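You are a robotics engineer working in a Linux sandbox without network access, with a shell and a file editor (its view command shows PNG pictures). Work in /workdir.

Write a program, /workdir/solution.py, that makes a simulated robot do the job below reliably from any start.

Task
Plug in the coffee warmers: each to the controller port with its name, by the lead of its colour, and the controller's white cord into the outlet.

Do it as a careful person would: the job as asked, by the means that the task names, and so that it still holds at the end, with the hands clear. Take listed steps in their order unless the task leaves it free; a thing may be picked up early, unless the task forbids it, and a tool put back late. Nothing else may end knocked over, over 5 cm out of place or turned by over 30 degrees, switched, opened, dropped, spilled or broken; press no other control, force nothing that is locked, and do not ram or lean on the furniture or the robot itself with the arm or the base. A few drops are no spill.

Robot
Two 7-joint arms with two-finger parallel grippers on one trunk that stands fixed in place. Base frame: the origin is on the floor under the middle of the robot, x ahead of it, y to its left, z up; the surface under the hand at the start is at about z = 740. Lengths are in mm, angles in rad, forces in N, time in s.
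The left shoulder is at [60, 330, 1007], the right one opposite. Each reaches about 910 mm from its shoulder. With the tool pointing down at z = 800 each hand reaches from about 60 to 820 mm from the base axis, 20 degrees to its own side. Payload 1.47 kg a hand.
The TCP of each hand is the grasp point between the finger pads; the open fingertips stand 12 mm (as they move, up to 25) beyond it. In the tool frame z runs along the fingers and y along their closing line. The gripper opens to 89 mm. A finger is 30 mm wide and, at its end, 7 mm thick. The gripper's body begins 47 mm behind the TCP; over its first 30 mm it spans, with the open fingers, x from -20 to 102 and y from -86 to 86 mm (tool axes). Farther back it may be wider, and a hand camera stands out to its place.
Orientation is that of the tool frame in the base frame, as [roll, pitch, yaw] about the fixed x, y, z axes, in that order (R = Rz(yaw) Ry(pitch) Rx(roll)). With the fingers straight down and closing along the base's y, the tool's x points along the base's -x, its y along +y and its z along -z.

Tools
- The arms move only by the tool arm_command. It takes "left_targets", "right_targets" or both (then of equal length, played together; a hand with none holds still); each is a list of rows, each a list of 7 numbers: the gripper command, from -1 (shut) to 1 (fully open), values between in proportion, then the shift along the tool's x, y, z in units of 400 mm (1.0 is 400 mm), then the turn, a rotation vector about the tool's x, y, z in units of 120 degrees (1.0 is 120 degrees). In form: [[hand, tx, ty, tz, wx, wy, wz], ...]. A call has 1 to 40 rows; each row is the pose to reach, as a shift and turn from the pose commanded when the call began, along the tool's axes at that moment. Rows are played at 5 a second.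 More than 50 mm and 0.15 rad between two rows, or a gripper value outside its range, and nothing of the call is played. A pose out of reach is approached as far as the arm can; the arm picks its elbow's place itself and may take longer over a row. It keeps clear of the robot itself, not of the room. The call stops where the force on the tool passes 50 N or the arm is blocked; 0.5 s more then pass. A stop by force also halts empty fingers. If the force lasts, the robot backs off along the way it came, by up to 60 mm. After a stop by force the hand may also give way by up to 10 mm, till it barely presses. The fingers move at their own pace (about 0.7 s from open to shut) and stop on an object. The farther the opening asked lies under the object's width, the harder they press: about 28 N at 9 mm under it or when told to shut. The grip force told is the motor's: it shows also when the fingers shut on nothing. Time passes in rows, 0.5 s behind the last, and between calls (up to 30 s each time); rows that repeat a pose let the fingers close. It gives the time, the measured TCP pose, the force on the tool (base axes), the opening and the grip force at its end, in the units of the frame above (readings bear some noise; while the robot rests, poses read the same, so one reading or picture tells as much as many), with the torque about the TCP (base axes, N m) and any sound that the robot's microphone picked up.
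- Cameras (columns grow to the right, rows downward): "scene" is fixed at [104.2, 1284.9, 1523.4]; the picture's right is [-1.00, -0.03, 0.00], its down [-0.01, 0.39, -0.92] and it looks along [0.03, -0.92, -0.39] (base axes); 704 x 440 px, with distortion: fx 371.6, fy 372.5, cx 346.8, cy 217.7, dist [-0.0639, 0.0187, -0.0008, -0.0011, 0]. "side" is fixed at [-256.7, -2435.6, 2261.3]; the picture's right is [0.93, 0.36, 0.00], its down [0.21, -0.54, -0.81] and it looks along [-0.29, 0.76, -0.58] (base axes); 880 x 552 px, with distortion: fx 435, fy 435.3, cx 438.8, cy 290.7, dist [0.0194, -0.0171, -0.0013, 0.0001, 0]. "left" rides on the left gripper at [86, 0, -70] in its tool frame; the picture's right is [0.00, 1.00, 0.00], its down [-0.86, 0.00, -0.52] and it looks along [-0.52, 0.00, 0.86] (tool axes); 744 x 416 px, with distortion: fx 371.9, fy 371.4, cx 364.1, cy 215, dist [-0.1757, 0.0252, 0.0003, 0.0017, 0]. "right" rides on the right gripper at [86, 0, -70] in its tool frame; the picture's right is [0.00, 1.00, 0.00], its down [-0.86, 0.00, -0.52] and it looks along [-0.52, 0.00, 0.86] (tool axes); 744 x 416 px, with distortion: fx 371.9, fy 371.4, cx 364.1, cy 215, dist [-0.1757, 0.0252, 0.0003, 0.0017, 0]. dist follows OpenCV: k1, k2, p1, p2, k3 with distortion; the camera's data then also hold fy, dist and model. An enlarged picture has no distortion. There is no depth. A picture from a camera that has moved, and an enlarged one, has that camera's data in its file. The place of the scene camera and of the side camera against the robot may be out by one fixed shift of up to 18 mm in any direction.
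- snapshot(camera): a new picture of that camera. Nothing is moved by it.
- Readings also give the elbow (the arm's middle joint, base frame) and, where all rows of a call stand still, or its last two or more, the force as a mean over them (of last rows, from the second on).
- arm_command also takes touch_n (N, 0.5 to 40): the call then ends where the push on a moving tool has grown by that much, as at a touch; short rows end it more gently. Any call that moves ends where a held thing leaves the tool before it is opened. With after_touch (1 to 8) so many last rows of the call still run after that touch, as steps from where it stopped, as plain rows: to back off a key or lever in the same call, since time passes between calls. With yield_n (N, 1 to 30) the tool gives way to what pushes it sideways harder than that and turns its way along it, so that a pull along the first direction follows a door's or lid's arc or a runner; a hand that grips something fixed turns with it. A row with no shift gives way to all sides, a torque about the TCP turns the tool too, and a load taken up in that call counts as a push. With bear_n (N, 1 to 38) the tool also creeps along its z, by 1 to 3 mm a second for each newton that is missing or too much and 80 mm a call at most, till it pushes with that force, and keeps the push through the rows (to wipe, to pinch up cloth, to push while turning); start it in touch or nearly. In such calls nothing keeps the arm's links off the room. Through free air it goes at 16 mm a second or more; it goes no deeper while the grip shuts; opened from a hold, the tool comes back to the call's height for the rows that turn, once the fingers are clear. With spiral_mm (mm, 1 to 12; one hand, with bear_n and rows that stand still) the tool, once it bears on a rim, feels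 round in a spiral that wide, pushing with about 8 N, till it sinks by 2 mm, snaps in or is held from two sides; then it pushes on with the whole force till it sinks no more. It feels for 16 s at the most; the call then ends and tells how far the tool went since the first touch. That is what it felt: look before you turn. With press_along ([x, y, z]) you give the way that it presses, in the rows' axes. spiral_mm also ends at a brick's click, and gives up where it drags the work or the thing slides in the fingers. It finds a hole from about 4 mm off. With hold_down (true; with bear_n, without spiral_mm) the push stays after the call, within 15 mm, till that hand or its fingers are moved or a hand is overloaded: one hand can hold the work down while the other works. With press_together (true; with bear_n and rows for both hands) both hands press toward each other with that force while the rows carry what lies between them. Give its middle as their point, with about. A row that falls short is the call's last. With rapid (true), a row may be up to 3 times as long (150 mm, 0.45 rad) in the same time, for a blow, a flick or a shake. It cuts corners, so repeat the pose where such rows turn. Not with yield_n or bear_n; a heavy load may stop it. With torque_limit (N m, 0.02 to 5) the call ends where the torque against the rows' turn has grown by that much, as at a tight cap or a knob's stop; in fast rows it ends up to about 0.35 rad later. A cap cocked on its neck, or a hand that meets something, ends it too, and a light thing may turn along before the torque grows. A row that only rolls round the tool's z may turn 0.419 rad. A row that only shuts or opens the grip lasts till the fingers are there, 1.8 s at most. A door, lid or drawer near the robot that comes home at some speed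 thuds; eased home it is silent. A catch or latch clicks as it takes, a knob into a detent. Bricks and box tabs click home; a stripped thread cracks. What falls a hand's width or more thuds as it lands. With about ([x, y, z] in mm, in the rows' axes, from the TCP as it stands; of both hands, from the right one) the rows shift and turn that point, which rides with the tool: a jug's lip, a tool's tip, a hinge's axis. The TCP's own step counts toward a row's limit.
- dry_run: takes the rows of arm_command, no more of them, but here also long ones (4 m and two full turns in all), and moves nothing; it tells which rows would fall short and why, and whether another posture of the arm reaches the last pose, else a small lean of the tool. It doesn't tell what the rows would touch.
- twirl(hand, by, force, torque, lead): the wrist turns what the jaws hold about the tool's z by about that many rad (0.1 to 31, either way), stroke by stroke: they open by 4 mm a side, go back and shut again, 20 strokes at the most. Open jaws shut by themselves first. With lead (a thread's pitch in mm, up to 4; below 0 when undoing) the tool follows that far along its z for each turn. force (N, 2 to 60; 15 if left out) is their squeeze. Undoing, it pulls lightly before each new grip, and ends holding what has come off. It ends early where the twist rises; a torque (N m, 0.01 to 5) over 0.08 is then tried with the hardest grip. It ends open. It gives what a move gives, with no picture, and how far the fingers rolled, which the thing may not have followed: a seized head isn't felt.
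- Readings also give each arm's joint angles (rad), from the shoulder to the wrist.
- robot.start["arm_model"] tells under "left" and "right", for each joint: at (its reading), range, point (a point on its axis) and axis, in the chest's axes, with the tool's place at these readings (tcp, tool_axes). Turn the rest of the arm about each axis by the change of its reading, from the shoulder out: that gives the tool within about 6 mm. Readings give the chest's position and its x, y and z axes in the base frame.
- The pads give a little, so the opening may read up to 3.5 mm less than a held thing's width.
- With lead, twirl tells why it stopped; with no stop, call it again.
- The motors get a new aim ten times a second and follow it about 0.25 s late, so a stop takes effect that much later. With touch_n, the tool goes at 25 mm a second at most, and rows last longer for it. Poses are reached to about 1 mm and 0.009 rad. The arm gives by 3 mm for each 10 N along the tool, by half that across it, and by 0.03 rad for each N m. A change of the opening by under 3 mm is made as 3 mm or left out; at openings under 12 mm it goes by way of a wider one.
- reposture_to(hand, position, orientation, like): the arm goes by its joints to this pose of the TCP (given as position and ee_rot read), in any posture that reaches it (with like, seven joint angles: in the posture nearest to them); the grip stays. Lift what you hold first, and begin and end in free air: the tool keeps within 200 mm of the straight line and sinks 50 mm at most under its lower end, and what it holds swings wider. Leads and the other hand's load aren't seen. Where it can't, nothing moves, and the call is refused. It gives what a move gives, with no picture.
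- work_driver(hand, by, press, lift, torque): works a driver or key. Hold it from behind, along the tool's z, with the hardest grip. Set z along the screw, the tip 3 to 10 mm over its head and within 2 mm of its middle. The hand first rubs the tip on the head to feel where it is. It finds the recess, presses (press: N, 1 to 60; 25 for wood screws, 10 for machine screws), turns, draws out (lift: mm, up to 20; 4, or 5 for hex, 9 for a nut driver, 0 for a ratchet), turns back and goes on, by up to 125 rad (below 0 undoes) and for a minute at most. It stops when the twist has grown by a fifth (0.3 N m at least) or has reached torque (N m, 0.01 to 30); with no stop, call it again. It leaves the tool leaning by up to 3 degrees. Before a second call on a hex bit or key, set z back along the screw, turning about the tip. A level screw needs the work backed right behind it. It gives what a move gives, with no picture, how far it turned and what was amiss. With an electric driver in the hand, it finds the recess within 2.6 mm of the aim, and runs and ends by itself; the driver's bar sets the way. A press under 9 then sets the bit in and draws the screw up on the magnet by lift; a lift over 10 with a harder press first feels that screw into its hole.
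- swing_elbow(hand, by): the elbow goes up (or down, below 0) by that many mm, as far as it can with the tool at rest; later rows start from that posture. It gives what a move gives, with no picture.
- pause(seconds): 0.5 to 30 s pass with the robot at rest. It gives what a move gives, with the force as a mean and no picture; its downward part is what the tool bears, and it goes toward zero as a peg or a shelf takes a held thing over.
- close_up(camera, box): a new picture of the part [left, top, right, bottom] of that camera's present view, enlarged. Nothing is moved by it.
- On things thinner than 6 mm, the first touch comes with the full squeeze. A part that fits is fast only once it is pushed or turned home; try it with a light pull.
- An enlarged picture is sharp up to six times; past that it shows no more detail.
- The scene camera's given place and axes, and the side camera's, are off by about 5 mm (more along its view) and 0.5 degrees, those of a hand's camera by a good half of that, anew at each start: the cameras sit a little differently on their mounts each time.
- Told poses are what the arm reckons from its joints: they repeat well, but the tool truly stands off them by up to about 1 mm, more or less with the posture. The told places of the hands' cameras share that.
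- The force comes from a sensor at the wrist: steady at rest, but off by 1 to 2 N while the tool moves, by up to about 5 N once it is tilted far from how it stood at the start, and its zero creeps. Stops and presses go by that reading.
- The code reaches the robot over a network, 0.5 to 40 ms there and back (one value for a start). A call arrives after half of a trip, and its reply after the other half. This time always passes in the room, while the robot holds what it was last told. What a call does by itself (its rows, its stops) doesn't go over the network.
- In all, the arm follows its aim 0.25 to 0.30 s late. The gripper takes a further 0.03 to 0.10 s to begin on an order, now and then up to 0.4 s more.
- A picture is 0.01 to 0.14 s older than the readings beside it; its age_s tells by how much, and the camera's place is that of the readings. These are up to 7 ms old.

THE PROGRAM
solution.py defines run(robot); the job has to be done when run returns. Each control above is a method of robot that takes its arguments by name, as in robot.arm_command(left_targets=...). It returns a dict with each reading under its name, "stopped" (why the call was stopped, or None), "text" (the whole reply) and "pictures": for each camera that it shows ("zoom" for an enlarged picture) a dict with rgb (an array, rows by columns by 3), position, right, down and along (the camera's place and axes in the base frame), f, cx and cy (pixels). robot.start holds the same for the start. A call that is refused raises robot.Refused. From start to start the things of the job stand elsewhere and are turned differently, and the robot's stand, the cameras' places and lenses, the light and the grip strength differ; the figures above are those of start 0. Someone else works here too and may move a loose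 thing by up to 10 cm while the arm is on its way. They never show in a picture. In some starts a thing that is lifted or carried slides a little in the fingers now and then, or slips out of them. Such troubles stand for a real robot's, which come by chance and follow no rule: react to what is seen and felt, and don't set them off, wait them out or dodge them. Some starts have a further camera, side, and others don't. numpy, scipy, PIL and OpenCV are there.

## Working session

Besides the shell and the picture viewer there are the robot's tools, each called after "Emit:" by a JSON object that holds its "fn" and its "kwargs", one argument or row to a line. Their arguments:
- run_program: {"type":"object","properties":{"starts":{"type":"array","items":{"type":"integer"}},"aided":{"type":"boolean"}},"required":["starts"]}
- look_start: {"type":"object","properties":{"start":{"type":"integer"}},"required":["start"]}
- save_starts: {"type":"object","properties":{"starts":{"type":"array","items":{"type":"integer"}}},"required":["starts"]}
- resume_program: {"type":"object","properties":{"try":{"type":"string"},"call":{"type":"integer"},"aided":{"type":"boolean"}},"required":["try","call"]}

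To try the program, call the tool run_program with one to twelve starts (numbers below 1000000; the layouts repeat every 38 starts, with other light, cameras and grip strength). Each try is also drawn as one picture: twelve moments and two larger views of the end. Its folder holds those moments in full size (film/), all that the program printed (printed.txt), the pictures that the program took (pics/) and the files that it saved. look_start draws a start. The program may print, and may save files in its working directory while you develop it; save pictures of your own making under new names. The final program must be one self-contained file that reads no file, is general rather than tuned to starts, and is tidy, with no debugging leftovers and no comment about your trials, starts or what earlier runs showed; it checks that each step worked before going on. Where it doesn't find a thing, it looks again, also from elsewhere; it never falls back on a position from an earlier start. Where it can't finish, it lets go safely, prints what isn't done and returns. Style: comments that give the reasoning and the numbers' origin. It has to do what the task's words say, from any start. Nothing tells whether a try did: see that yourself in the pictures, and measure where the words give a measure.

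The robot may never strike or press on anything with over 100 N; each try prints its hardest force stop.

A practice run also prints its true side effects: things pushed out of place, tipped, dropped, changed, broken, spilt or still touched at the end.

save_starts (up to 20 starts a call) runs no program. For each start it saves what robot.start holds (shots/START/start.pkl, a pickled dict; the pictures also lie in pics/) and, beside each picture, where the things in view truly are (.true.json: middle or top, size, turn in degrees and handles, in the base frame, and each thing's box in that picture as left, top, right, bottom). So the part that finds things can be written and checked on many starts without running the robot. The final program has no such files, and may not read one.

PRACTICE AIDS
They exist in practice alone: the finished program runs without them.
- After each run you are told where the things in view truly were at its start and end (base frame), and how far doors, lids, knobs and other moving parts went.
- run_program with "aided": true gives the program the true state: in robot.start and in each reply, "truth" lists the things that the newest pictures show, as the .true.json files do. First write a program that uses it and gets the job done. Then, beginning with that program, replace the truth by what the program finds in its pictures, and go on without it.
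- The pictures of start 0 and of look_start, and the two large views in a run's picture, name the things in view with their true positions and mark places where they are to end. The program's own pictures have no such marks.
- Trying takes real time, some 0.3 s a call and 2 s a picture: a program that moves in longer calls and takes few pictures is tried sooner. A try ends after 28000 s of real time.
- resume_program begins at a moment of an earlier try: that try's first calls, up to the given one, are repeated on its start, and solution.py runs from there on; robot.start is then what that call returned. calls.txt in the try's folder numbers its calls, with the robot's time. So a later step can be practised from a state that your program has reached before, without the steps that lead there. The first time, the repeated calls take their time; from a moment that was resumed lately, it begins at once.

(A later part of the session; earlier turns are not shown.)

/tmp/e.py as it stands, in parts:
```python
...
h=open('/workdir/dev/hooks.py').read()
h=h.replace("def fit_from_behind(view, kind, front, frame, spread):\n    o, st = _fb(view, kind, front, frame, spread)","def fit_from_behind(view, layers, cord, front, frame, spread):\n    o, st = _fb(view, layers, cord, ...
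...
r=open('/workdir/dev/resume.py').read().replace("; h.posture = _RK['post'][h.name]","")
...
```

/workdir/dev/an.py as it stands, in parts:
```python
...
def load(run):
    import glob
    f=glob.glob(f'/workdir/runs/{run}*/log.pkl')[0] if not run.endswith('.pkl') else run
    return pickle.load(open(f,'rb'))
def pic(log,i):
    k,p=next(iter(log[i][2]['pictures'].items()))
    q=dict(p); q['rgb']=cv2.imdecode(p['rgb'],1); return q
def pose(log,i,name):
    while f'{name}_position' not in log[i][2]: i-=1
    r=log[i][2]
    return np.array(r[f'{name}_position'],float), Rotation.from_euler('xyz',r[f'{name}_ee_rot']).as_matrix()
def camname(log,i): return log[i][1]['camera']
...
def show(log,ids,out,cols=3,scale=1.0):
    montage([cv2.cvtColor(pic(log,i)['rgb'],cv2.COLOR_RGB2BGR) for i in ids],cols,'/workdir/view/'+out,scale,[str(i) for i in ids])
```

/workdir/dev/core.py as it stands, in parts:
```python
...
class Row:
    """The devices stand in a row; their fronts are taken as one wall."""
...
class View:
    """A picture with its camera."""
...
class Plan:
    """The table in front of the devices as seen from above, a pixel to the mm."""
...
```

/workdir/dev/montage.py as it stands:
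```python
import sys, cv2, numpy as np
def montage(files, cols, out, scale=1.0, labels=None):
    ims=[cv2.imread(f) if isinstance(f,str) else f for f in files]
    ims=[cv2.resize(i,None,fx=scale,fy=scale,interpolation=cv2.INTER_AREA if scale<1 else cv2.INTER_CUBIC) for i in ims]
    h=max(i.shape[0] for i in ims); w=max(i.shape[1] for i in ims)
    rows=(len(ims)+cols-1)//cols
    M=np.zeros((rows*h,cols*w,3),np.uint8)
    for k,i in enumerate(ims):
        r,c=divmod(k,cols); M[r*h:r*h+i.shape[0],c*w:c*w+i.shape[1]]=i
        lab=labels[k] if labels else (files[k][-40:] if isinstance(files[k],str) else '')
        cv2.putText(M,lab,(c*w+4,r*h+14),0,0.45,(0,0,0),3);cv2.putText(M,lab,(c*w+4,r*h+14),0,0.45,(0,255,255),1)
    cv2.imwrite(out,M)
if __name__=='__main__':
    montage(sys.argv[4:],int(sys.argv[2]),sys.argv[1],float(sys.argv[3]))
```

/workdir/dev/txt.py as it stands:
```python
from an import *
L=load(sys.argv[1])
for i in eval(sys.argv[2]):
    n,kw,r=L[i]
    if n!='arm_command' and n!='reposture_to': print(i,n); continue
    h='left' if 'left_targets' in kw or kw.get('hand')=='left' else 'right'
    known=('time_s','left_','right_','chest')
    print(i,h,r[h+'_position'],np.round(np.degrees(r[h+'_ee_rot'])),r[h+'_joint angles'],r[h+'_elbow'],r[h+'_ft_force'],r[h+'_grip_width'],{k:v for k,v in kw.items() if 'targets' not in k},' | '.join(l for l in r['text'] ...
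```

```bash
cd /workdir && cat > /tmp/s.py <<'E'
from an import *
L=load('013_start5')
ids=[i for i in range(255,290) if L[i][2]['pictures']]
print([(i,L[i][0]) for i in ids])
show(L,[259,263,282,286],'a.png',2)
L=load('013_start4')
ids=[i for i in range(45,165) if L[i][2]['pictures'] and L[i][0]=='snapshot']
print(ids)
show(L,[51,63,95,125,148,162],'b.png',2)
E
dev/py /tmp/s.py
```

```text
[(255, 'close_up'), (259, 'snapshot'), (260, 'close_up'), (263, 'snapshot'), (264, 'close_up'), (268, 'snapshot'), (282, 'snapshot'), (283, 'close_up'), (286, 'snapshot'), (287, 'close_up')]
[51, 63, 67, 95, 99, 125, 134, 148, 162]
```

View /workdir/view/a.png

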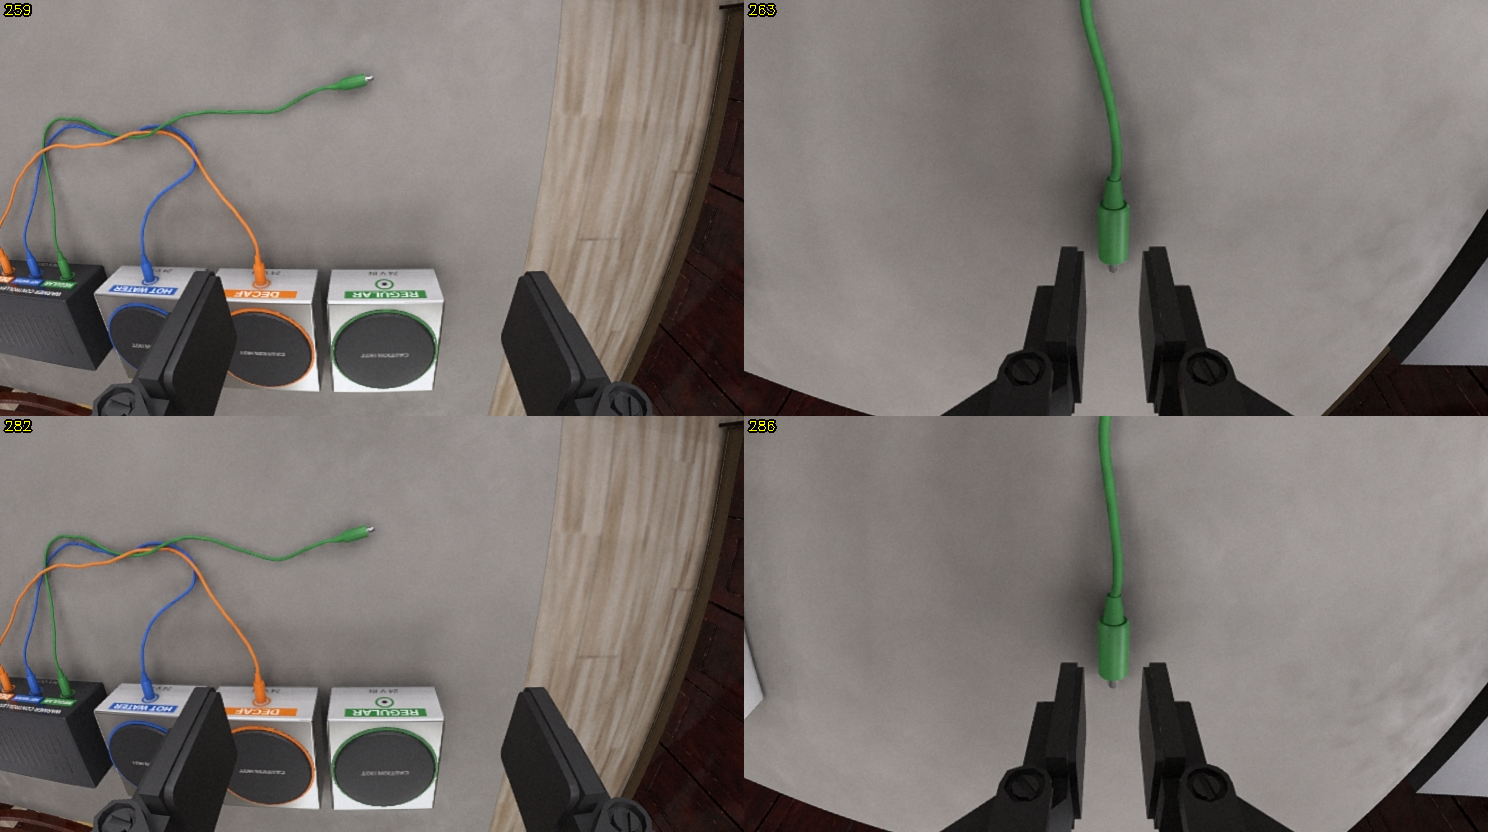

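View /workdir/view/b.png

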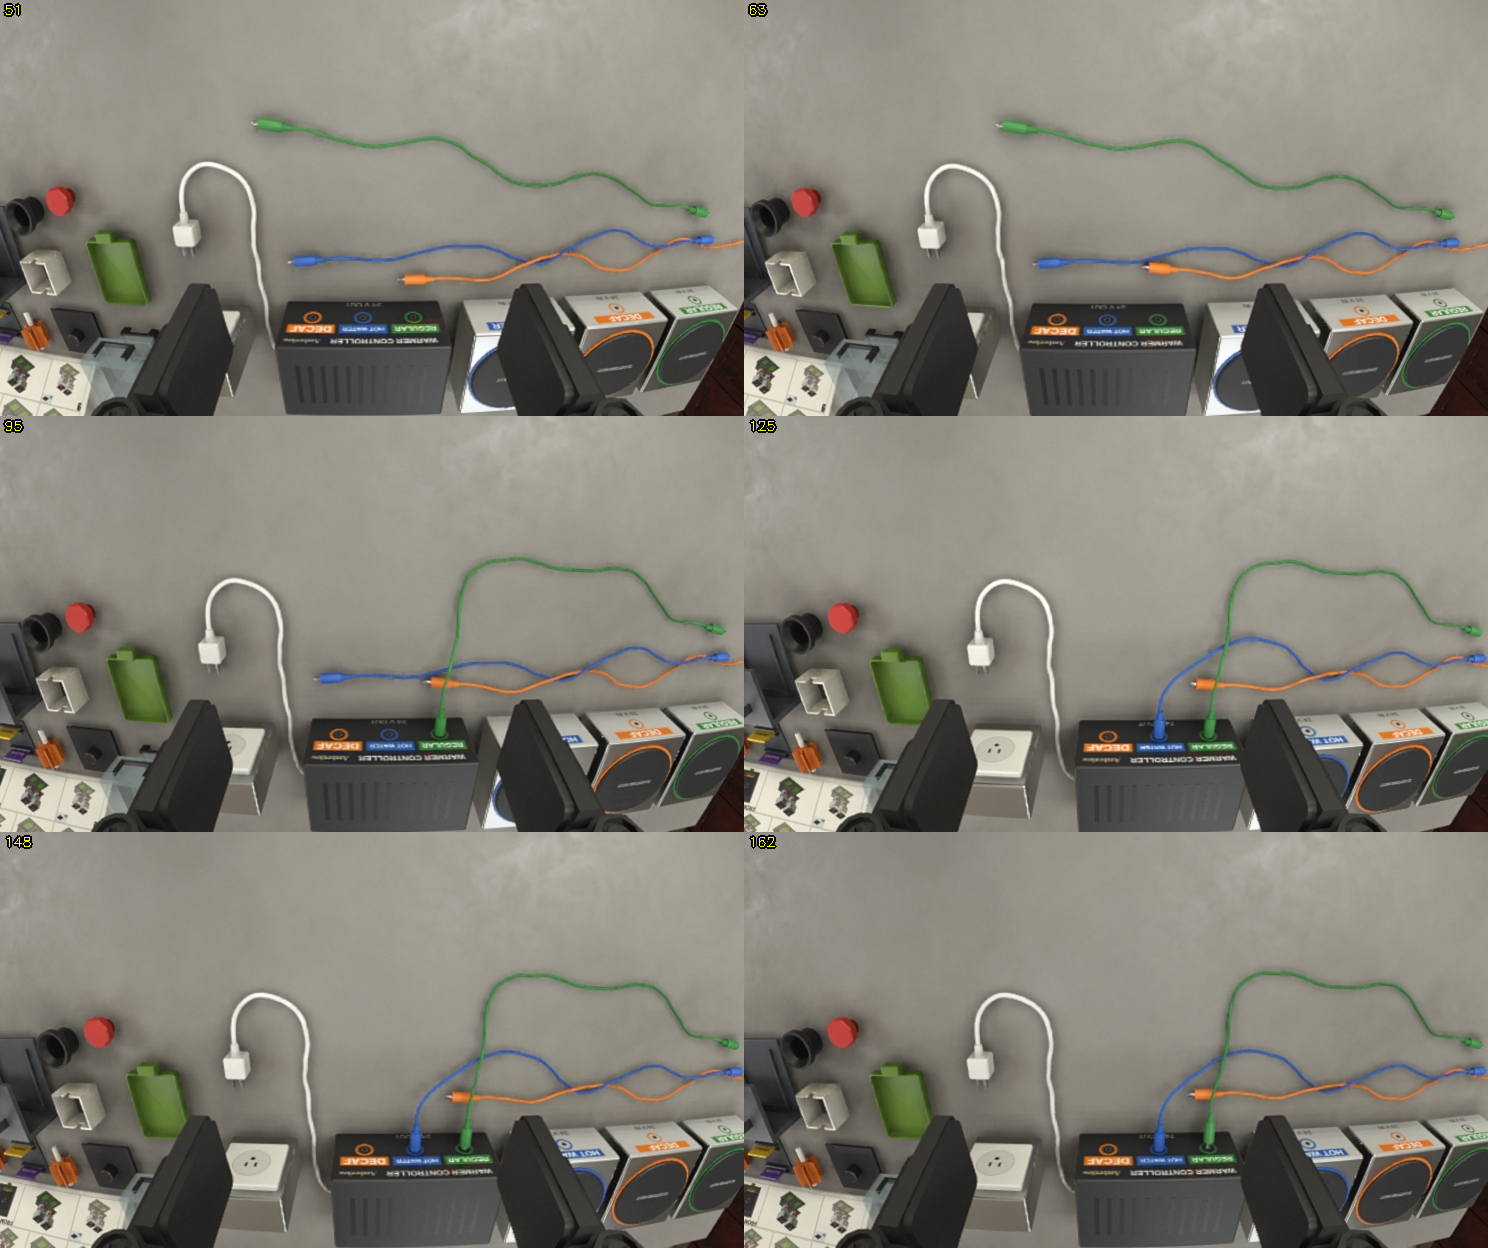

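```bash
cd /workdir && cat > /tmp/s.py <<'E'
from an import *
import pickle, glob, json
def hv(run,i):
    L=load(run); st=pickle.load(open(glob.glob(f'/workdir/runs/{run}*/states.pkl')[0],'rb')); s=st[min(st)]
    n=camname(L,i); p,R=pose(L,i,n); h=s['hands'][n]
    return View(pic(L,i),R@np.array(h['camera_shift']),h['gains']), Row(np.array(s['row'][0]),s['row'][1])
def planim(plan):
    im=np.full(plan.clutter.shape+(3,),90,np.uint8)
    im[plan.clutter]=(0,0,0)
    for c,col in dict(white=(255,255,255),orange=(0,140,255),green=(0,200,0),blue=(255,80,0)).items(): im[plan.masks[c]]=col
    return im[::-1,::-1].copy()
v,row=hv('013_start5',263); a=Plan(v,row,np.array([406,380.,746]),(200,200),6)
v,row=hv('013_start2',90); b=Plan(v,row,np.array([560,-125.,746]),(200,200),6)
v,row=hv('013_start2',344); c=Plan(v,row,np.array([587,520.,746]),(200,200),6)
v,row=hv('013_start2',367); d=Plan(v,row,np.array([575,510.,746]),(200,200),6)
montage([planim(p) for p in (a,b,c,d)],4,'/workdir/view/a.png',2.0,list('abcd'))
L=load('013_start2'); show(L,[55,69,73,90,194,258,340,344],'b.png',2)
E
dev/py /tmp/s.py; ls shots; cat shots/1/pics/*scene.true.json | head -c 1500
```

```text
0
1
10
11
2
3
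4
5
6
7
8
9
{"time_s": 0.0, "things": [{"name": "green lead", "centre": [401.0, 153.0, 743.0], "corners": [[369.0, -136.0, 746.0], [369.0, -136.0, 746.0], [433.0, 443.0, 746.0], [433.0, 443.0, 746.0]], "top_z": 747.0, "box": [295, 259, 305, 342]}, {"name": "green plug", "centre": [436.0, 465.0, 746.0], "size": [13.0, 13.0, 50.0], "yaw": -9.0, "tilt": 90, "foot_top_z": [740.0, 753.0], "box": [299, 342, 304, 352]}, {"name": "green plug", "centre": [366.0, -159.0, 746.0], "size": [13.0, 13.0, 50.0], "yaw": 178.0, "tilt": 90, "foot_top_z": [740.0, 753.0]}, {"name": "orange lead", "centre": [497.0, 274.0, 743.0], "corners": [[501.0, 567.0, 746.0], [493.0, -19.0, 746.0], [493.0, -19.0, 746.0], [501.0, 567.0, 746.0]], "top_z": 747.0, "box": [274, 276, 288, 371]}, {"name": "orange plug", "centre": [501.0, 590.0, 746.0], "size": [13.0, 13.0, 50.0], "yaw": -16.0, "tilt": 90, "foot_top_z": [740.0, 753.0], "box": [286, 371, 290, 383]}, {"name": "orange plug", "centre": [493.0, -42.0, 746.0], "size": [13.0, 13.0, 50.0], "yaw": -179.0, "tilt": 90, "foot_top_z": [740.0, 753.0]}, {"name": "blue lead", "centre": [538.0, 250.0, 743.0], "corners": [[541.0, 539.0, 746.0], [535.0, -39.0, 746.0], [535.0, -39.0, 746.0], [541.0, 539.0, 746.0]], "top_z": 747.0, "box": [264, 275, 277, 366]}, {"name": "blue plug", "centre": [542.0, 562.0, 746.0], "size": [13.0, 13.0, 50.0], "yaw": -9.0, "tilt": 90, "foot_top_z": [740.0, 753.0], "box": [273, 366, 278, 378]}, {"name": "blue plug", "centre": [535.0, -62.0, 746.0], "s
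```

View /workdir/view/a.png

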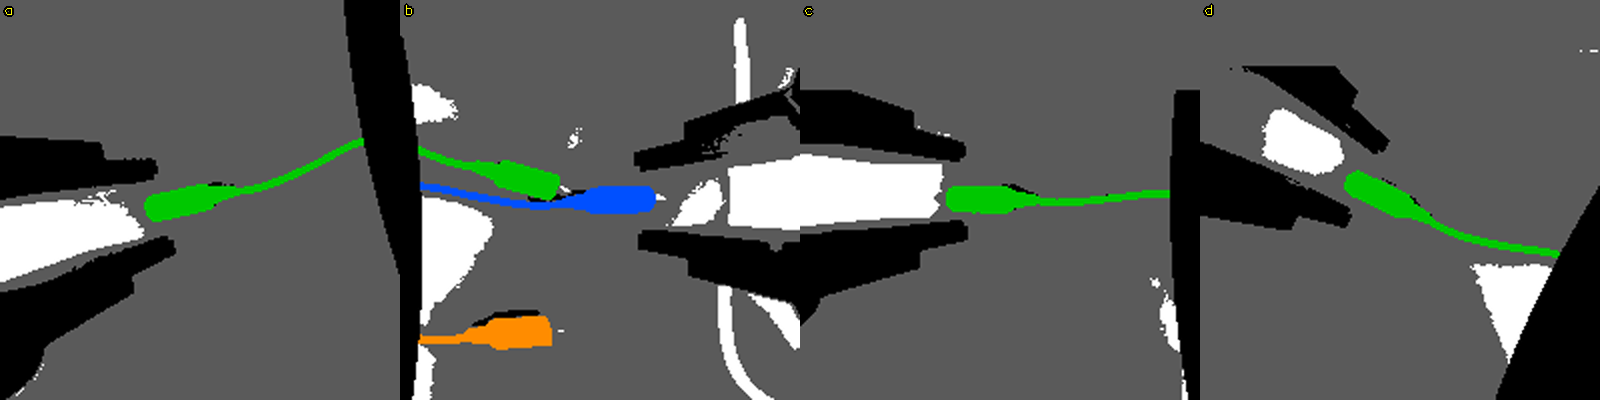

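View /workdir/view/b.png

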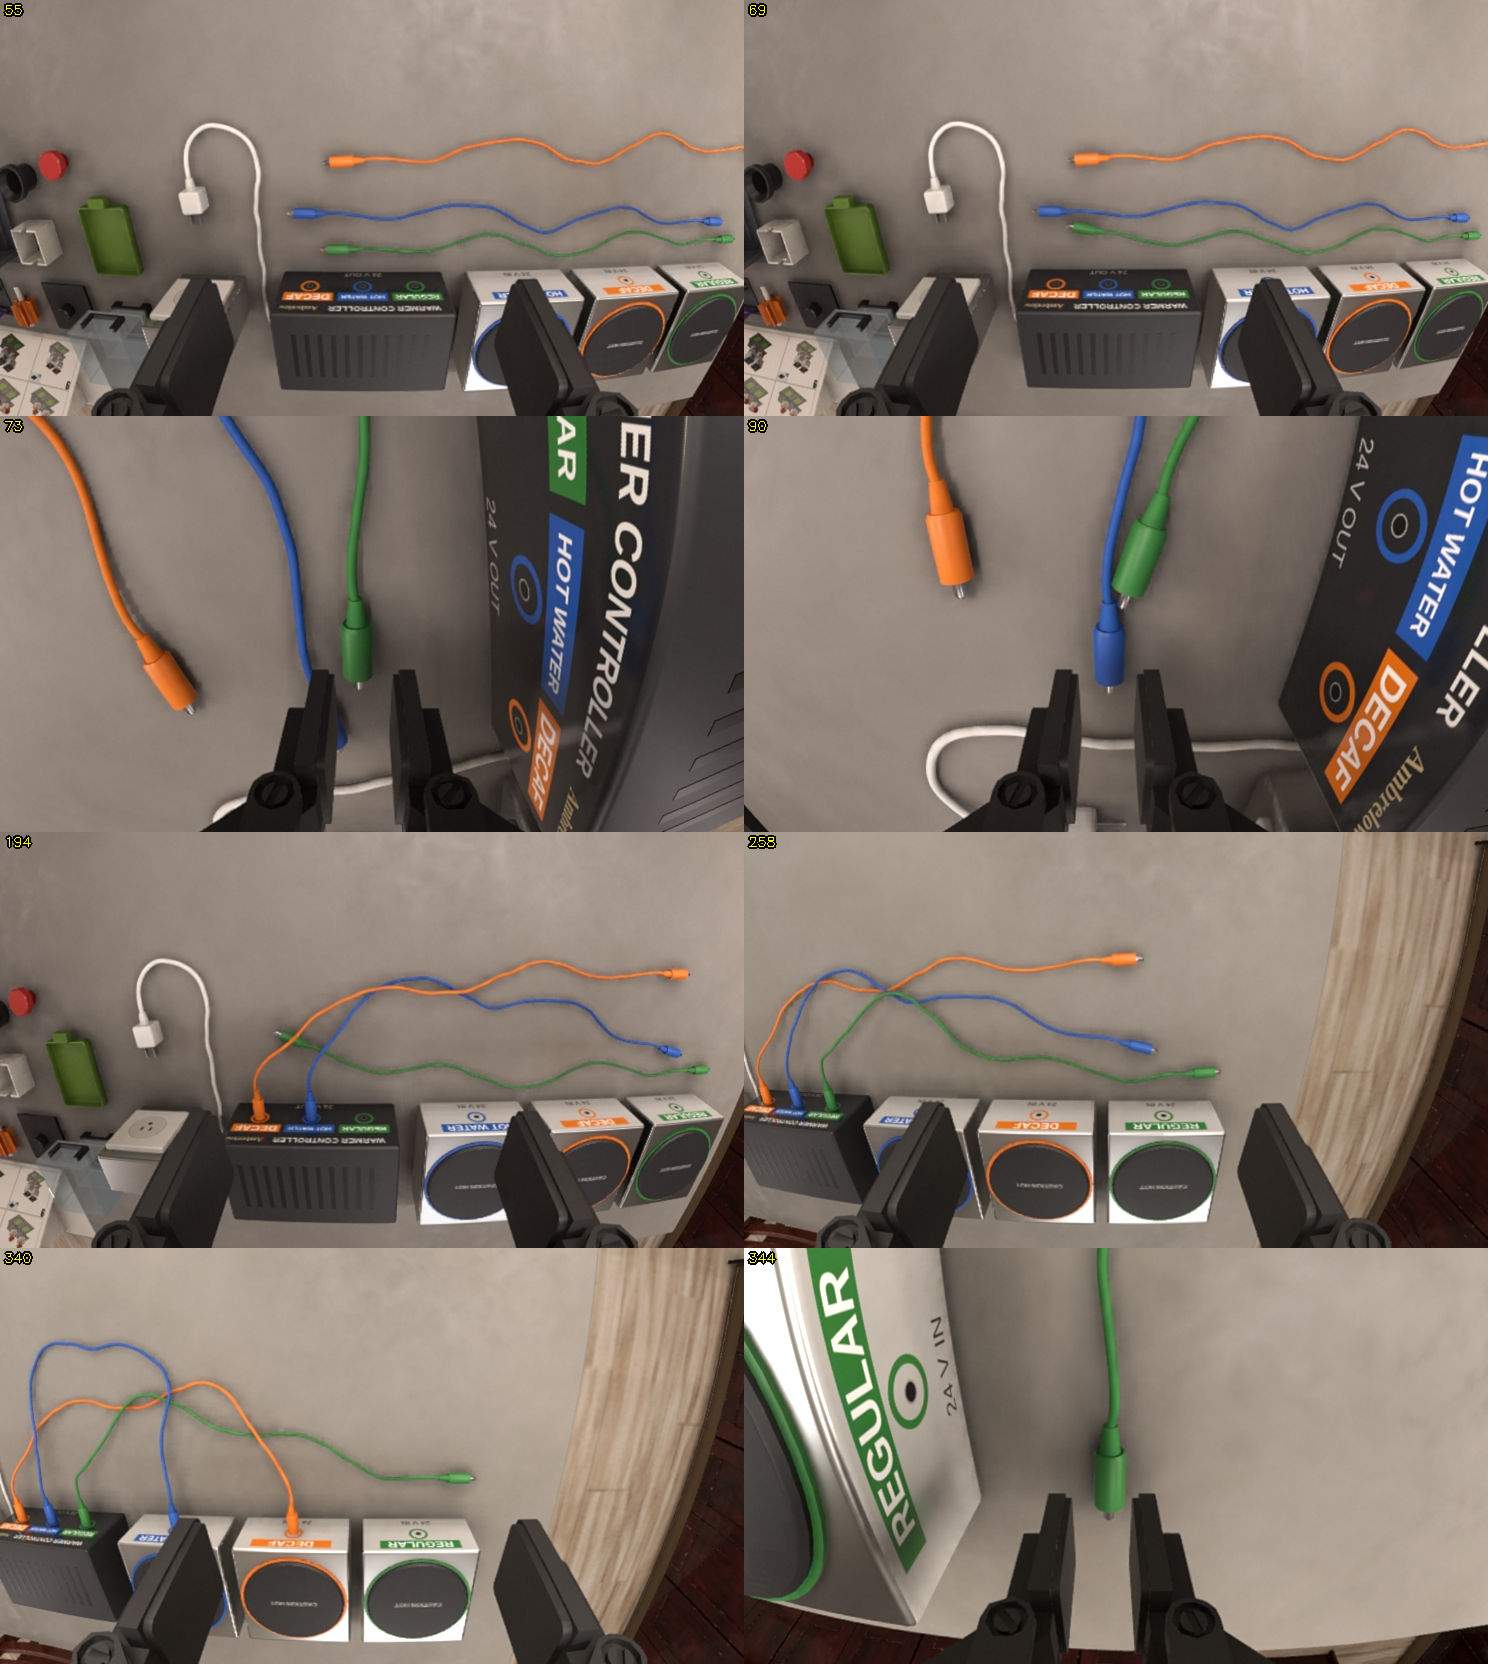

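```bash
cd /workdir && cat > /tmp/s.py <<'E'
import json,glob,numpy as np
for s in range(12):
    T={}
    for f in glob.glob(f'shots/{s}/pics/*.true.json'):
        for t in json.load(open(f))['things']: T[(t['name'],tuple(t['centre']))]=t
    if s==0: print({k[0] for k in T})
    c=[t for k,t in T.items() if 'controller' in k[0]]
    c=max(c,key=lambda t:t.get('size',[0])[0])
    face=650 if c['centre'][0]<735 else 700
    P=[(k[0][0],t['centre'],t['yaw']) for k,t in T.items() if 'plug' in k[0]]
    y0=c['centre'][1]-68
    L=sorted([(n,int(face-p[0]),int(p[1]-y0),int(y)) for n,p,y in P if p[1]-y0<350],key=lambda r:r[1]); R=sorted([(n,int(face-p[0]),int(p[1]-y0),int(y)) for n,p,y in P if p[1]-y0>=350],key=lambda r:r[1])
    print(s,face,int(y0),L,'|',R)
E
python3 /tmp/s.py
```

```text
{'green lead', 'white mains plug', 'white mains cord', 'orange lead', 'blue lead', 'orange plug', 'blue plug', 'green plug'}Traceback (most recent call last):
  File "/tmp/s.py", line 8, in <module>
    c=max(c,key=lambda t:t.get('size',[0])[0])
ValueError: max() iterable argument is empty
```

```bash
cd /workdir && cat > /tmp/s.py <<'E'
import json,glob,numpy as np
for s in range(12):
    T={}
    for f in glob.glob(f'shots/{s}/pics/*.true.json'):
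        for t in json.load(open(f))['things']: T[(t['name'],tuple(t['centre']))]=t
    c=[t for k,t in T.items() if 'cord' in k[0]][0]
    e=max(c['corners'],key=lambda p:p[0])
    face=650 if e[0]<735 else 700
    P=[(k[0][0],t['centre'],t['yaw']) for k,t in T.items() if 'plug' in k[0]]
    y0=e[1]+48
    L=sorted([(n,int(face-p[0]),int(p[1]-y0)) for n,p,y in P if p[1]-y0<350],key=lambda r:r[1]); R=sorted([(n,int(face-p[0]),int(p[1]-y0)) for n,p,y in P if p[1]-y0>=350],key=lambda r:r[1])
    print(s,e[0],face,int(y0),' '.join('%s(%d,%d)'%r for r in L),'|',' '.join('%s(%d,%d)'%r for r in R))
E
python3 /tmp/s.py
```

```text
0 800.0 700 -122 w(92,-167) b(93,-34) g(127,1) o(281,-33) | b(53,588) g(127,629) o(227,596)
1 750.0 700 -72 w(126,-129) b(165,10) o(207,30) g(334,-87) | b(158,634) o(199,662) g(264,537)
2 750.0 700 -122 g(86,30) b(138,-11) w(156,-155) o(206,38) | g(95,657) b(127,613) o(250,668)
3 800.0 700 -222 b(69,53) w(99,-192) o(109,10) g(264,-95) | b(42,675) o(162,640) g(202,530)
4 800.0 700 -172 o(39,135) b(69,-15) w(112,-172) g(251,-45) | o(87,758) b(92,606) g(141,573)
5 750.0 700 -172 w(171,-157) b(187,-6) g(279,-72) o(358,10) | b(151,617) o(223,626) g(297,543)
6 750.0 700 -172 o(103,116) b(106,16) w(125,-119) g(297,-50) | b(137,638) g(179,566) o(183,742)
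7 800.0 700 -222 g(37,91) w(61,-138) o(168,83) b(193,-22) | g(19,719) o(87,709) b(111,596)
8 800.0 700 -222 w(69,-145) b(111,-6) o(152,-109) g(220,-108) | b(104,618) o(217,518) g(252,519)
9 750.0 700 -272 w(122,-115) b(181,-14) o(225,31) g(341,-113) | b(161,609) g(265,510) o(266,661)
10 800.0 700 -172 w(63,-163) g(128,37) b(128,-99) o(323,-76) | b(86,515) g(120,654) o(222,548)
11 750.0 700 -122 g(99,77) b(118,10) w(158,-150) o(220,25) | b(110,626) g(171,681) o(281,654)
```

```bash
cd /workdir && dev/py dev/txt.py 013_start4 "[53,54,55,56,57,58,59,127,128,129,130,131,136,137,138,139,140,141]" | cut -c1-330
```

```text
53 right [654.7, -37.2, 940.1] [140.  -0.  90.] [-0.318, 0.586, 0.997, 1.82, -1.389, 0.752, -0.138] [250.1, -346.0, 1235.0] [-0.6, 0.1, 0.0] 88.7 {'hand': 'right', 'position': [654.7554093013068, -37.26724704414276, 940.3], 'orientation': [2.443460952792061, 0.0, 1.5719641692672093], 'like': [-0.8424844305824164, 0.8, 1.4, 2.1, 
54 right [655.0, -37.8, 804.9] [140.   0.  90.] [-0.168, 0.81, 0.798, 1.806, -1.744, 0.703, 0.159] [299.9, -333.0, 1183.2] [-0.3, 0.2, -0.2] 0.0 {} right joints allow a turn about the tool's z of: [2.967, -3.142]
55 right [669.7, -37.1, 783.1] [140.   0.  90.] [-0.136, 0.883, 0.763, 1.737, -1.782, 0.695, 0.161] [313.1, -328.1, 1164.0] [-0.3, 0.4, 0.1] 0.0 {} right joints allow a turn about the tool's z of: [2.967, -3.142]
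56 right [670.2, -37.0, 765.3] [140.   0.  90.] [-0.115, 0.918, 0.737, 1.719, -1.82, 0.689, 0.192] [318.9, -325.2, 1153.9] [-0.4, -0.2, 0.3] 0.0 {'touch_n': 3} right joints allow a turn about the tool's z of: [2.967, -3.316] | stopped in row 23 (right hand): the force on the tool changed by as much as was asked; the commanded po
57 right [670.2, -36.9, 766.3] [140.   0.  90.] [-0.117, 0.916, 0.738, 1.719, -1.819, 0.689, 0.19] [318.1, -325.0, 1155.0] [-0.6, 0.0, 0.0] 0.0 {} right joints allow a turn about the tool's z of: [2.967, -3.316]
58 right [648.1, -37.0, 767.7] [140.   0.  90.] [-0.124, 0.864, 0.744, 1.803, -1.841, 0.693, 0.26] [310.1, -325.0, 1168.0] [1.0, 0.0, 3.1] 0.0 {} right joints allow a turn about the tool's z of: [3.316, -3.316]
59 right [652.0, -37.1, 786.8] [140.   0.  90.] [-0.136, 0.831, 0.757, 1.803, -1.784, 0.689, 0.208] [305.2, -327.1, 1176.0] [-0.1, 0.3, 0.0] 0.0 {} right joints allow a turn about the tool's z of: [2.967, -3.316]
127 right [632.7, -44.9, 940.4] [140.   0.  90.] [-0.346, 0.49, 0.988, 1.916, -1.356, 0.693, -0.11] [229.0, -343.9, 1252.1] [-0.6, 0.1, 0.0] 88.3 {'hand': 'right', 'position': [632.8252099368048, -44.91069493049648, 940.3], 'orientation': [2.443460952792061, 0.0, 1.5719641692672093], 'like': [-0.8380622941915055, 0.8, 1.4, 2.1, 
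128 right [632.1, -44.4, 804.2] [140.   0.  90.] [-0.176, 0.74, 0.784, 1.897, -1.756, 0.679, 0.227] [287.9, -333.0, 1197.9] [-0.7, 0.4, -0.1] 0.0 {} right joints allow a turn about the tool's z of: [2.967, -3.316]
129 right [640.2, -42.2, 789.0] [140.  -0.  90.] [-0.155, 0.792, 0.759, 1.855, -1.794, 0.667, 0.237] [298.0, -331.0, 1185.0] [-19.3, -5.4, 13.7] 0.0 {} right joints allow a turn about the tool's z of: [2.967, -3.316]
130 right [648.2, -44.2, 935.0] [140.  -0.  90.] [-0.314, 0.545, 0.958, 1.859, -1.363, 0.705, -0.133] [242.0, -344.0, 1241.8] [-0.2, 0.0, 0.0] 88.7 {} right joints allow a turn about the tool's z of: [3.142, -2.793]
131 right [648.0, -44.6, 940.1] [140.  -0.  90.] [-0.319, 0.534, 0.965, 1.859, -1.347, 0.709, -0.145] [240.1, -344.0, 1244.0] [-0.3, 0.1, -0.2] 88.7 {} right joints allow a turn about the tool's z of: [3.316, -2.793]
136 right [632.6, -44.8, 940.1] [140.   0.  90.] [-0.344, 0.492, 0.99, 1.913, -1.346, 0.702, -0.113] [229.0, -344.0, 1250.9] [-0.2, 0.0, 0.3] 88.7 {'hand': 'right', 'position': [632.9549615370423, -44.99947330615762, 940.3], 'orientation': [2.443460952792061, 0.0, 1.5719641692672093], 'like': [-0.838276838685865, 0.8, 1.4, 2.1, 
137 right [633.9, -44.9, 804.3] [140.   0.  90.] [-0.175, 0.74, 0.778, 1.895, -1.772, 0.675, 0.239] [288.1, -333.1, 1198.2] [-0.5, 0.1, 0.2] 0.0 {} right joints allow a turn about the tool's z of: [2.967, -3.316]
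138 right [641.8, -41.8, 785.7] [140.   0.  90.] [-0.148, 0.803, 0.754, 1.845, -1.789, 0.672, 0.225] [300.1, -330.1, 1183.2] [-11.9, -2.1, 6.2] 0.0 {} right joints allow a turn about the tool's z of: [2.967, -3.316]
139 right [642.8, -42.0, 782.2] [141.  -0.  91.] [-0.15, 0.813, 0.75, 1.838, -1.792, 0.661, 0.222] [302.0, -329.8, 1179.9] [-19.1, -1.8, 7.2] 0.0 {} right joints allow a turn about the tool's z of: [3.316, -3.316]
140 right [643.3, -42.1, 781.5] [140.  -0.  90.] [-0.145, 0.815, 0.747, 1.836, -1.801, 0.667, 0.236] [302.1, -329.0, 1179.9] [-25.1, -0.7, 7.5] 0.0 {} right joints allow a turn about the tool's z of: [3.316, -3.316]
141 right [642.4, -42.0, 782.7] [140.  -0.  90.] [-0.141, 0.806, 0.744, 1.841, -1.799, 0.665, 0.241] [301.0, -329.0, 1182.0] [-5.2, -2.2, 5.0] 0.0 {'touch_n': 3} right joints allow a turn about the tool's z of: [3.316, -3.316] | stopped in row 5 (right hand): the force on the tool changed by as much as was asked; the commanded p
```

```bash
cd /workdir && for s in 1 2 3 4 5 9; do echo "== $s"; grep -E "push |standoff|press_home|held at" runs/013_start$s/trace.txt | awk '/push/{last=$0; n++; next} {if(last!="") print "   (" n ")" last; last=""; n=0; print}' | cut -c1-150; done
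```

```text
== 1
    held at [-20.8   0.1  18.2] pitch 0.7
   (10)    push 16.5 depth 7.8 side [-1.  -1.7] [0.6 0.5] tilt -0.4 heard: snap
    standoff 1.2
    held at [-21.9  -0.2  18.4] pitch 0.9
   (9)    push 12.7 depth 9.5 side [-0.8 -1.8] [0.  0.1] tilt -1.1 heard: snap
    standoff 0.6
    held at [-21.2   0.1  18.6] pitch 0.7
   (8)    push 8.8 depth 9.6 side [-0.5 -0.6] [0.6 0.6] tilt -0.7 heard: snap
    standoff 0.2
    held at [-21.5   0.2  18.7] pitch 0.1
   (6)    push 10.1 depth 8.9 side [ 0.7 -0.2] [ 0.2 -0.3] tilt -0.2 heard: snap
    standoff 1.5
    held at [-23.1   0.2  19.4] pitch 0.3
   (8)    push 15.2 depth 10.2 side [ 0.  -1.3] [ 0.2 -1. ] tilt -0.6 heard: snap
    standoff 0.8
    held at [-22.5  -0.   18.5] pitch 0.2
   (6)    push 12.1 depth 9.4 side [0.3 0.1] [ 0.4 -0.2] tilt -0.4 heard: snap
    standoff 1.5
    held at [-23.6   0.1  10.9] pitch -0.0
   (12)    push 16.0 depth 20.5 side [-0.9 -1.4] [ 0.2 -0.3] tilt 0.2 heard: snap
    standoff -1.2
== 2
    held at [-23.1  -0.1  18.3] pitch 0.9
   (9)    push 12.5 depth 9.4 side [-1.4 -0.5] [-0.3  0.9] tilt -1.0 heard: snap
    standoff 1.1
    held at [-23.    0.   18.5] pitch 0.3
   (8)    push 11.3 depth 10.5 side [-1.8 -0.1] [-0.2  0.3] tilt -0.2 heard: snap
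    standoff 0.0
    held at [-23.    0.2  18.4] pitch 0.8
   (8)    push 8.4 depth 9.1 side [-1.  -0.2] [0.3 0.9] tilt -0.7 heard: snap
    standoff 0.4
    held at [-22.4   0.4  18.9] pitch 0.5
   (10)    push 17.3 depth 10.1 side [ 1.9 -1.2] [ 0.7 -0.5] tilt -0.7 heard: snap
    standoff 0.7
    held at [-22.7   0.1  19.1] pitch 0.5
   (7)    push 11.1 depth 9.6 side [ 0.3 -0.1] [0.1 0.1] tilt -0.9 heard: snap
    standoff 1.7
    held at [-22.5   0.   17.5] pitch 2.7
   (8)    push 12.7 depth 10.5 side [-0.9 -0.6] [ 0.2 -0.3] tilt -2.8 heard: snap
    standoff -0.1
    held at [-23.6   0.2  22.8] pitch -0.0
   (12)    push 16.3 depth 20.6 side [ 0.1 -1.5] [-0.1  0.1] tilt -0.0 heard: snap
    standoff -0.9
== 3
    held at [-22.8   0.   18.6] pitch 0.8
   (9)    push 16.7 depth 8.4 side [-2.2  0. ] [-0.1  1. ] tilt -0.9 heard: snap
    standoff 1.4
    held at [-21.7   0.1  18. ] pitch 0.1
   (8)    push 10.1 depth 9.4 side [-1.1  0. ] [0. 1.] tilt -0.2 heard: snap
    standoff 0.0
    held at [-24.1   0.3  19.2] pitch 0.9
   (8)    push 12.5 depth 10.5 side [-1.  -1.4] [0.1 0.2] tilt -1.0 heard: snap
    standoff 0.3
    held at [-20.7   0.3  20.4] pitch -1.3
   (10)    push 16.8 depth 8.2 side [2.3 0.5] [0.2 0.7] tilt 0.9 heard: snap
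    standoff 0.7
    held at [-22.7   0.1  18.8] pitch 0.5
   (9)    push 18.7 depth 10.8 side [0.9 0.1] [-0.3 -0.4] tilt -0.7 heard: snap
    standoff 0.5
    held at [-22.9   0.3  19.1] pitch 0.5
   (7)    push 12.9 depth 10.9 side [-0.5  1. ] [-0.4 -0.3] tilt -0.7 heard: snap
    standoff 0.3
    held at [-23.4   0.1  11.5] pitch 0.1
   (11)    push 17.3 depth 20.2 side [-0.3 -0.7] [-0.5 -0.8] tilt -0.2 heard: snap
    standoff 0.0
== 4
    held at [-22.1   0.1  17.9] pitch 1.1
   (8)    push 12.0 depth 7.7 side [-1.3 -0.4] [0.3 0.9] tilt -0.9 heard: snap
    standoff 1.1
    held at [-23.3   0.1  17.1] pitch 3.5
   (7)    push 8.7 depth 9.5 side [-0.6 -0.1] [0.  0.5] tilt -3.2 heard: snap
    standoff 0.7
    held at [-22.9   0.1  18.2] pitch 1.0
   (8)    push 11.7 depth 8.3 side [0.1 0.2] [0.2 0.7] tilt -0.9 heard: snap
    standoff 1.1
    held at [-22.5   0.5  18.4] pitch 0.1
   (8)    push 13.4 depth 9.2 side [0.4 0.8] [-0.1 -0. ] tilt -0.2 heard: snap
    standoff 1.4
    held at [-22.8   0.4  18.6] pitch 0.4
   (7)    push 12.4 depth 10.5 side [ 1.  -0.6] [ 0.1 -0.2] tilt -0.5 heard: snap
    standoff 0.9
    held at [-24.6   0.2  16.8] pitch 4.4
   (8)    push 14.8 depth 10.0 side [ 0.9 -0.8] [-0.  -0.4] tilt -3.2 heard: snap
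    standoff 2.0
    [press_home 355]
   (13)    push 44.0 depth 12.0 side [4.4 2.6] [-1.4  0.5] tilt -0.7 
    standoff -2.5
    held at [-23.8   0.1  11. ] pitch -0.0
   (10)    push 16.3 depth 20.0 side [-0.6 -0.9] [-0.1 -0.4] tilt 0.1 heard: snap
    standoff 0.7
== 5
    held at [-22.3  -0.   18.1] pitch 0.7
   (8)    push 12.9 depth 7.3 side [-1.6 -0.6] [1.  0.4] tilt -0.6 heard: snap
    standoff 2.0
    [press_home 82]
   (14)    push 43.5 depth 10.7 side [-4.6  2.6] [ 3.4 -0.1] tilt -0.3 
    standoff 0.7
    held at [-23.1  -0.1  18.4] pitch 0.9
   (9)    push 16.2 depth 9.3 side [-0.8 -0.8] [0.3 0.9] tilt -1.0 heard: snap
    standoff 0.1
    held at [-22.4  -0.   18.2] pitch 0.8
   (8)    push 10.2 depth 9.2 side [ 0.  -1.4] [0.6 1.1] tilt -0.9 heard: snap
    standoff 1.0
    held at [-21.6  -0.2  18.6] pitch 0.4
   (10)    push 17.2 depth 9.5 side [ 1.2 -1.3] [-0.1 -0.5] tilt -0.2 heard: snap
    standoff 1.0
    held at [-22.1  -0.   18.9] pitch 0.3
   (7)    push 12.4 depth 9.8 side [0.4 0.2] [ 0.2 -0.1] tilt -0.7 heard: snap
    standoff 1.0
    held at [-23.1  -0.1  11.3] pitch 0.4
   (12)    push 17.4 depth 19.4 side [ 0.3 -1.7] [ 0.1 -0.1] tilt -0.3 heard: snap
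    standoff 0.6
== 9
    held at [-23.    0.4  17.3] pitch 2.8
   (7)    push 9.5 depth 8.9 side [-0.5 -0.5] [-0.1  0.9] tilt -2.9 heard: snap
    standoff 2.0
    [press_home 77]
   (12)    push 43.7 depth 11.7 side [-4.2  2.4] [0.6 0.4] tilt -0.5 
    standoff 0.5
    held at [-21.9   0.3  18.7] pitch 0.4
   (7)    push 9.8 depth 9.9 side [-0.4  0. ] [0.2 0.5] tilt -0.5 heard: snap
    standoff 1.8
    held at [-22.6   0.3  17.9] pitch 2.9
   (8)    push 10.8 depth 11.6 side [ 0.5 -0.7] [0.1 0.4] tilt -3.1 heard: snap
    standoff 0.3
    held at [-22.3  -0.5  18.7] pitch 0.8
   (10)    push 17.5 depth 10.4 side [ 1.7 -1.1] [-1.  -0.8] tilt -0.5 heard: snap
    standoff 0.3
    held at [-22.3   0.1  18.2] pitch 1.2
   (8)    push 12.8 depth 10.8 side [ 0.8 -1.3] [-0.6 -0.6] tilt -1.3 heard: snap
    standoff 0.6
    held at [-22.2  -0.1  18.5] pitch 0.1
   (7)    push 9.1 depth 8.6 side [-0.3 -0.6] [-0.4 -0.4] tilt -0.1 heard: snap
    standoff 1.1
    held at [-22.2   0.2  10.9] pitch 2.4
   (10)    push 15.7 depth 20.6 side [ 1.4 -0.5] [-0.2 -1.1] tilt -2.3 heard: snap
    standoff 1.6
```

```bash
cd /workdir && cat > /tmp/s.py <<'E'
from an import *
for s,face in ((1,650),(2,650),(3,700),(4,700),(5,650),(9,650)):
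    L=load(f'013_start{s}'); H={}
    for i,l in enumerate(L):
        for t in l[2].get('truth',[]) or []:
            if 'plug' in t['name'] and t['centre'][0]>face-20 and t['centre'][2]>770:
                k=(t['name'].split()[0],int(round(t['centre'][1]/30)))
                v=int(face-t['centre'][0])
                if not H.get(k) or H[k][-1][1]!=v: H.setdefault(k,[]).append((i,v))
    print(s,{f'{k[0][0]}{k[1]}':v for k,v in H.items()})
E
dev/py /tmp/s.py
```

```text
1 {'g2': [(80, 19), (81, 16)], 'b0': [(115, 19), (116, 17), (117, 16)], 'o-3': [(149, 19), (150, 17), (151, 16), (153, 15)], 'b7': [(185, 18), (186, 17)], 'o12': [(217, 19), (218, 16)], 'g18': [(249, 19), (250, 17)], 'w-8': [(286, 19), (288, 18), (289, 17), (290, 14), (291, 13)]}
2 {'b-2': [(150, 17), (151, 16)], 'o-4': [(184, 18), (185, 15)], 'g0': [(245, 17), (246, 15)], 'b5': [(298, 19), (299, 15)], 'o10': [(329, 18), (330, 17)], 'g16': [(412, 19), (413, 15)], 'w-9': [(450, 19), (451, 18), (452, 17), (453, 16), (454, 13)]}
3 {'g-3': [(74, 16)], 'b-5': [(130, 19), (131, 18), (132, 15)], 'o-8': [(164, 19), (165, 16)], 'b2': [(204, 18), (205, 16)], 'o7': [(239, 19), (240, 17), (241, 15)], 'g12': [(273, 17), (274, 16)], 'w-12': [(307, 19), (309, 17), (311, 14), (312, 13)]}
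4 {'g-1': [(85, 17), (129, 16), (141, 17), (143, 18), (144, 19), (152, 18)], 'b-4': [(116, 16)], 'o-6': [(203, 17)], 'g14': [(236, 19), (237, 17), (238, 16)], 'o9': [(286, 19), (287, 16)], 'b4': [(348, 19), (349, 16), (373, 15)], 'b3': [(361, 16)], 'w-11': [(406, 19), (408, 18), (409, 17), (410, 14)]}
5 {'g-1': [(74, 19), (75, 17), (92, 16), (103, 15), (107, 16)], 'b-4': [(141, 19), (142, 15)], 'o-6': [(176, 19), (177, 16)], 'b4': [(213, 16)], 'o9': [(248, 18), (249, 16)], 'w-11': [(465, 19), (467, 17), (469, 13)]}
9 {'g-5': [(71, 19), (72, 17), (83, 16), (84, 15), (94, 16)], 'b-7': [(127, 17)], 'o-9': [(157, 19), (158, 17), (159, 16), (160, 15)], 'b0': [(196, 19), (198, 15)], 'o6': [(250, 19), (251, 17), (252, 15)], 'g11': [(285, 18), (286, 17)], 'w-14': [(321, 19), (323, 17), (325, 14)]}
```

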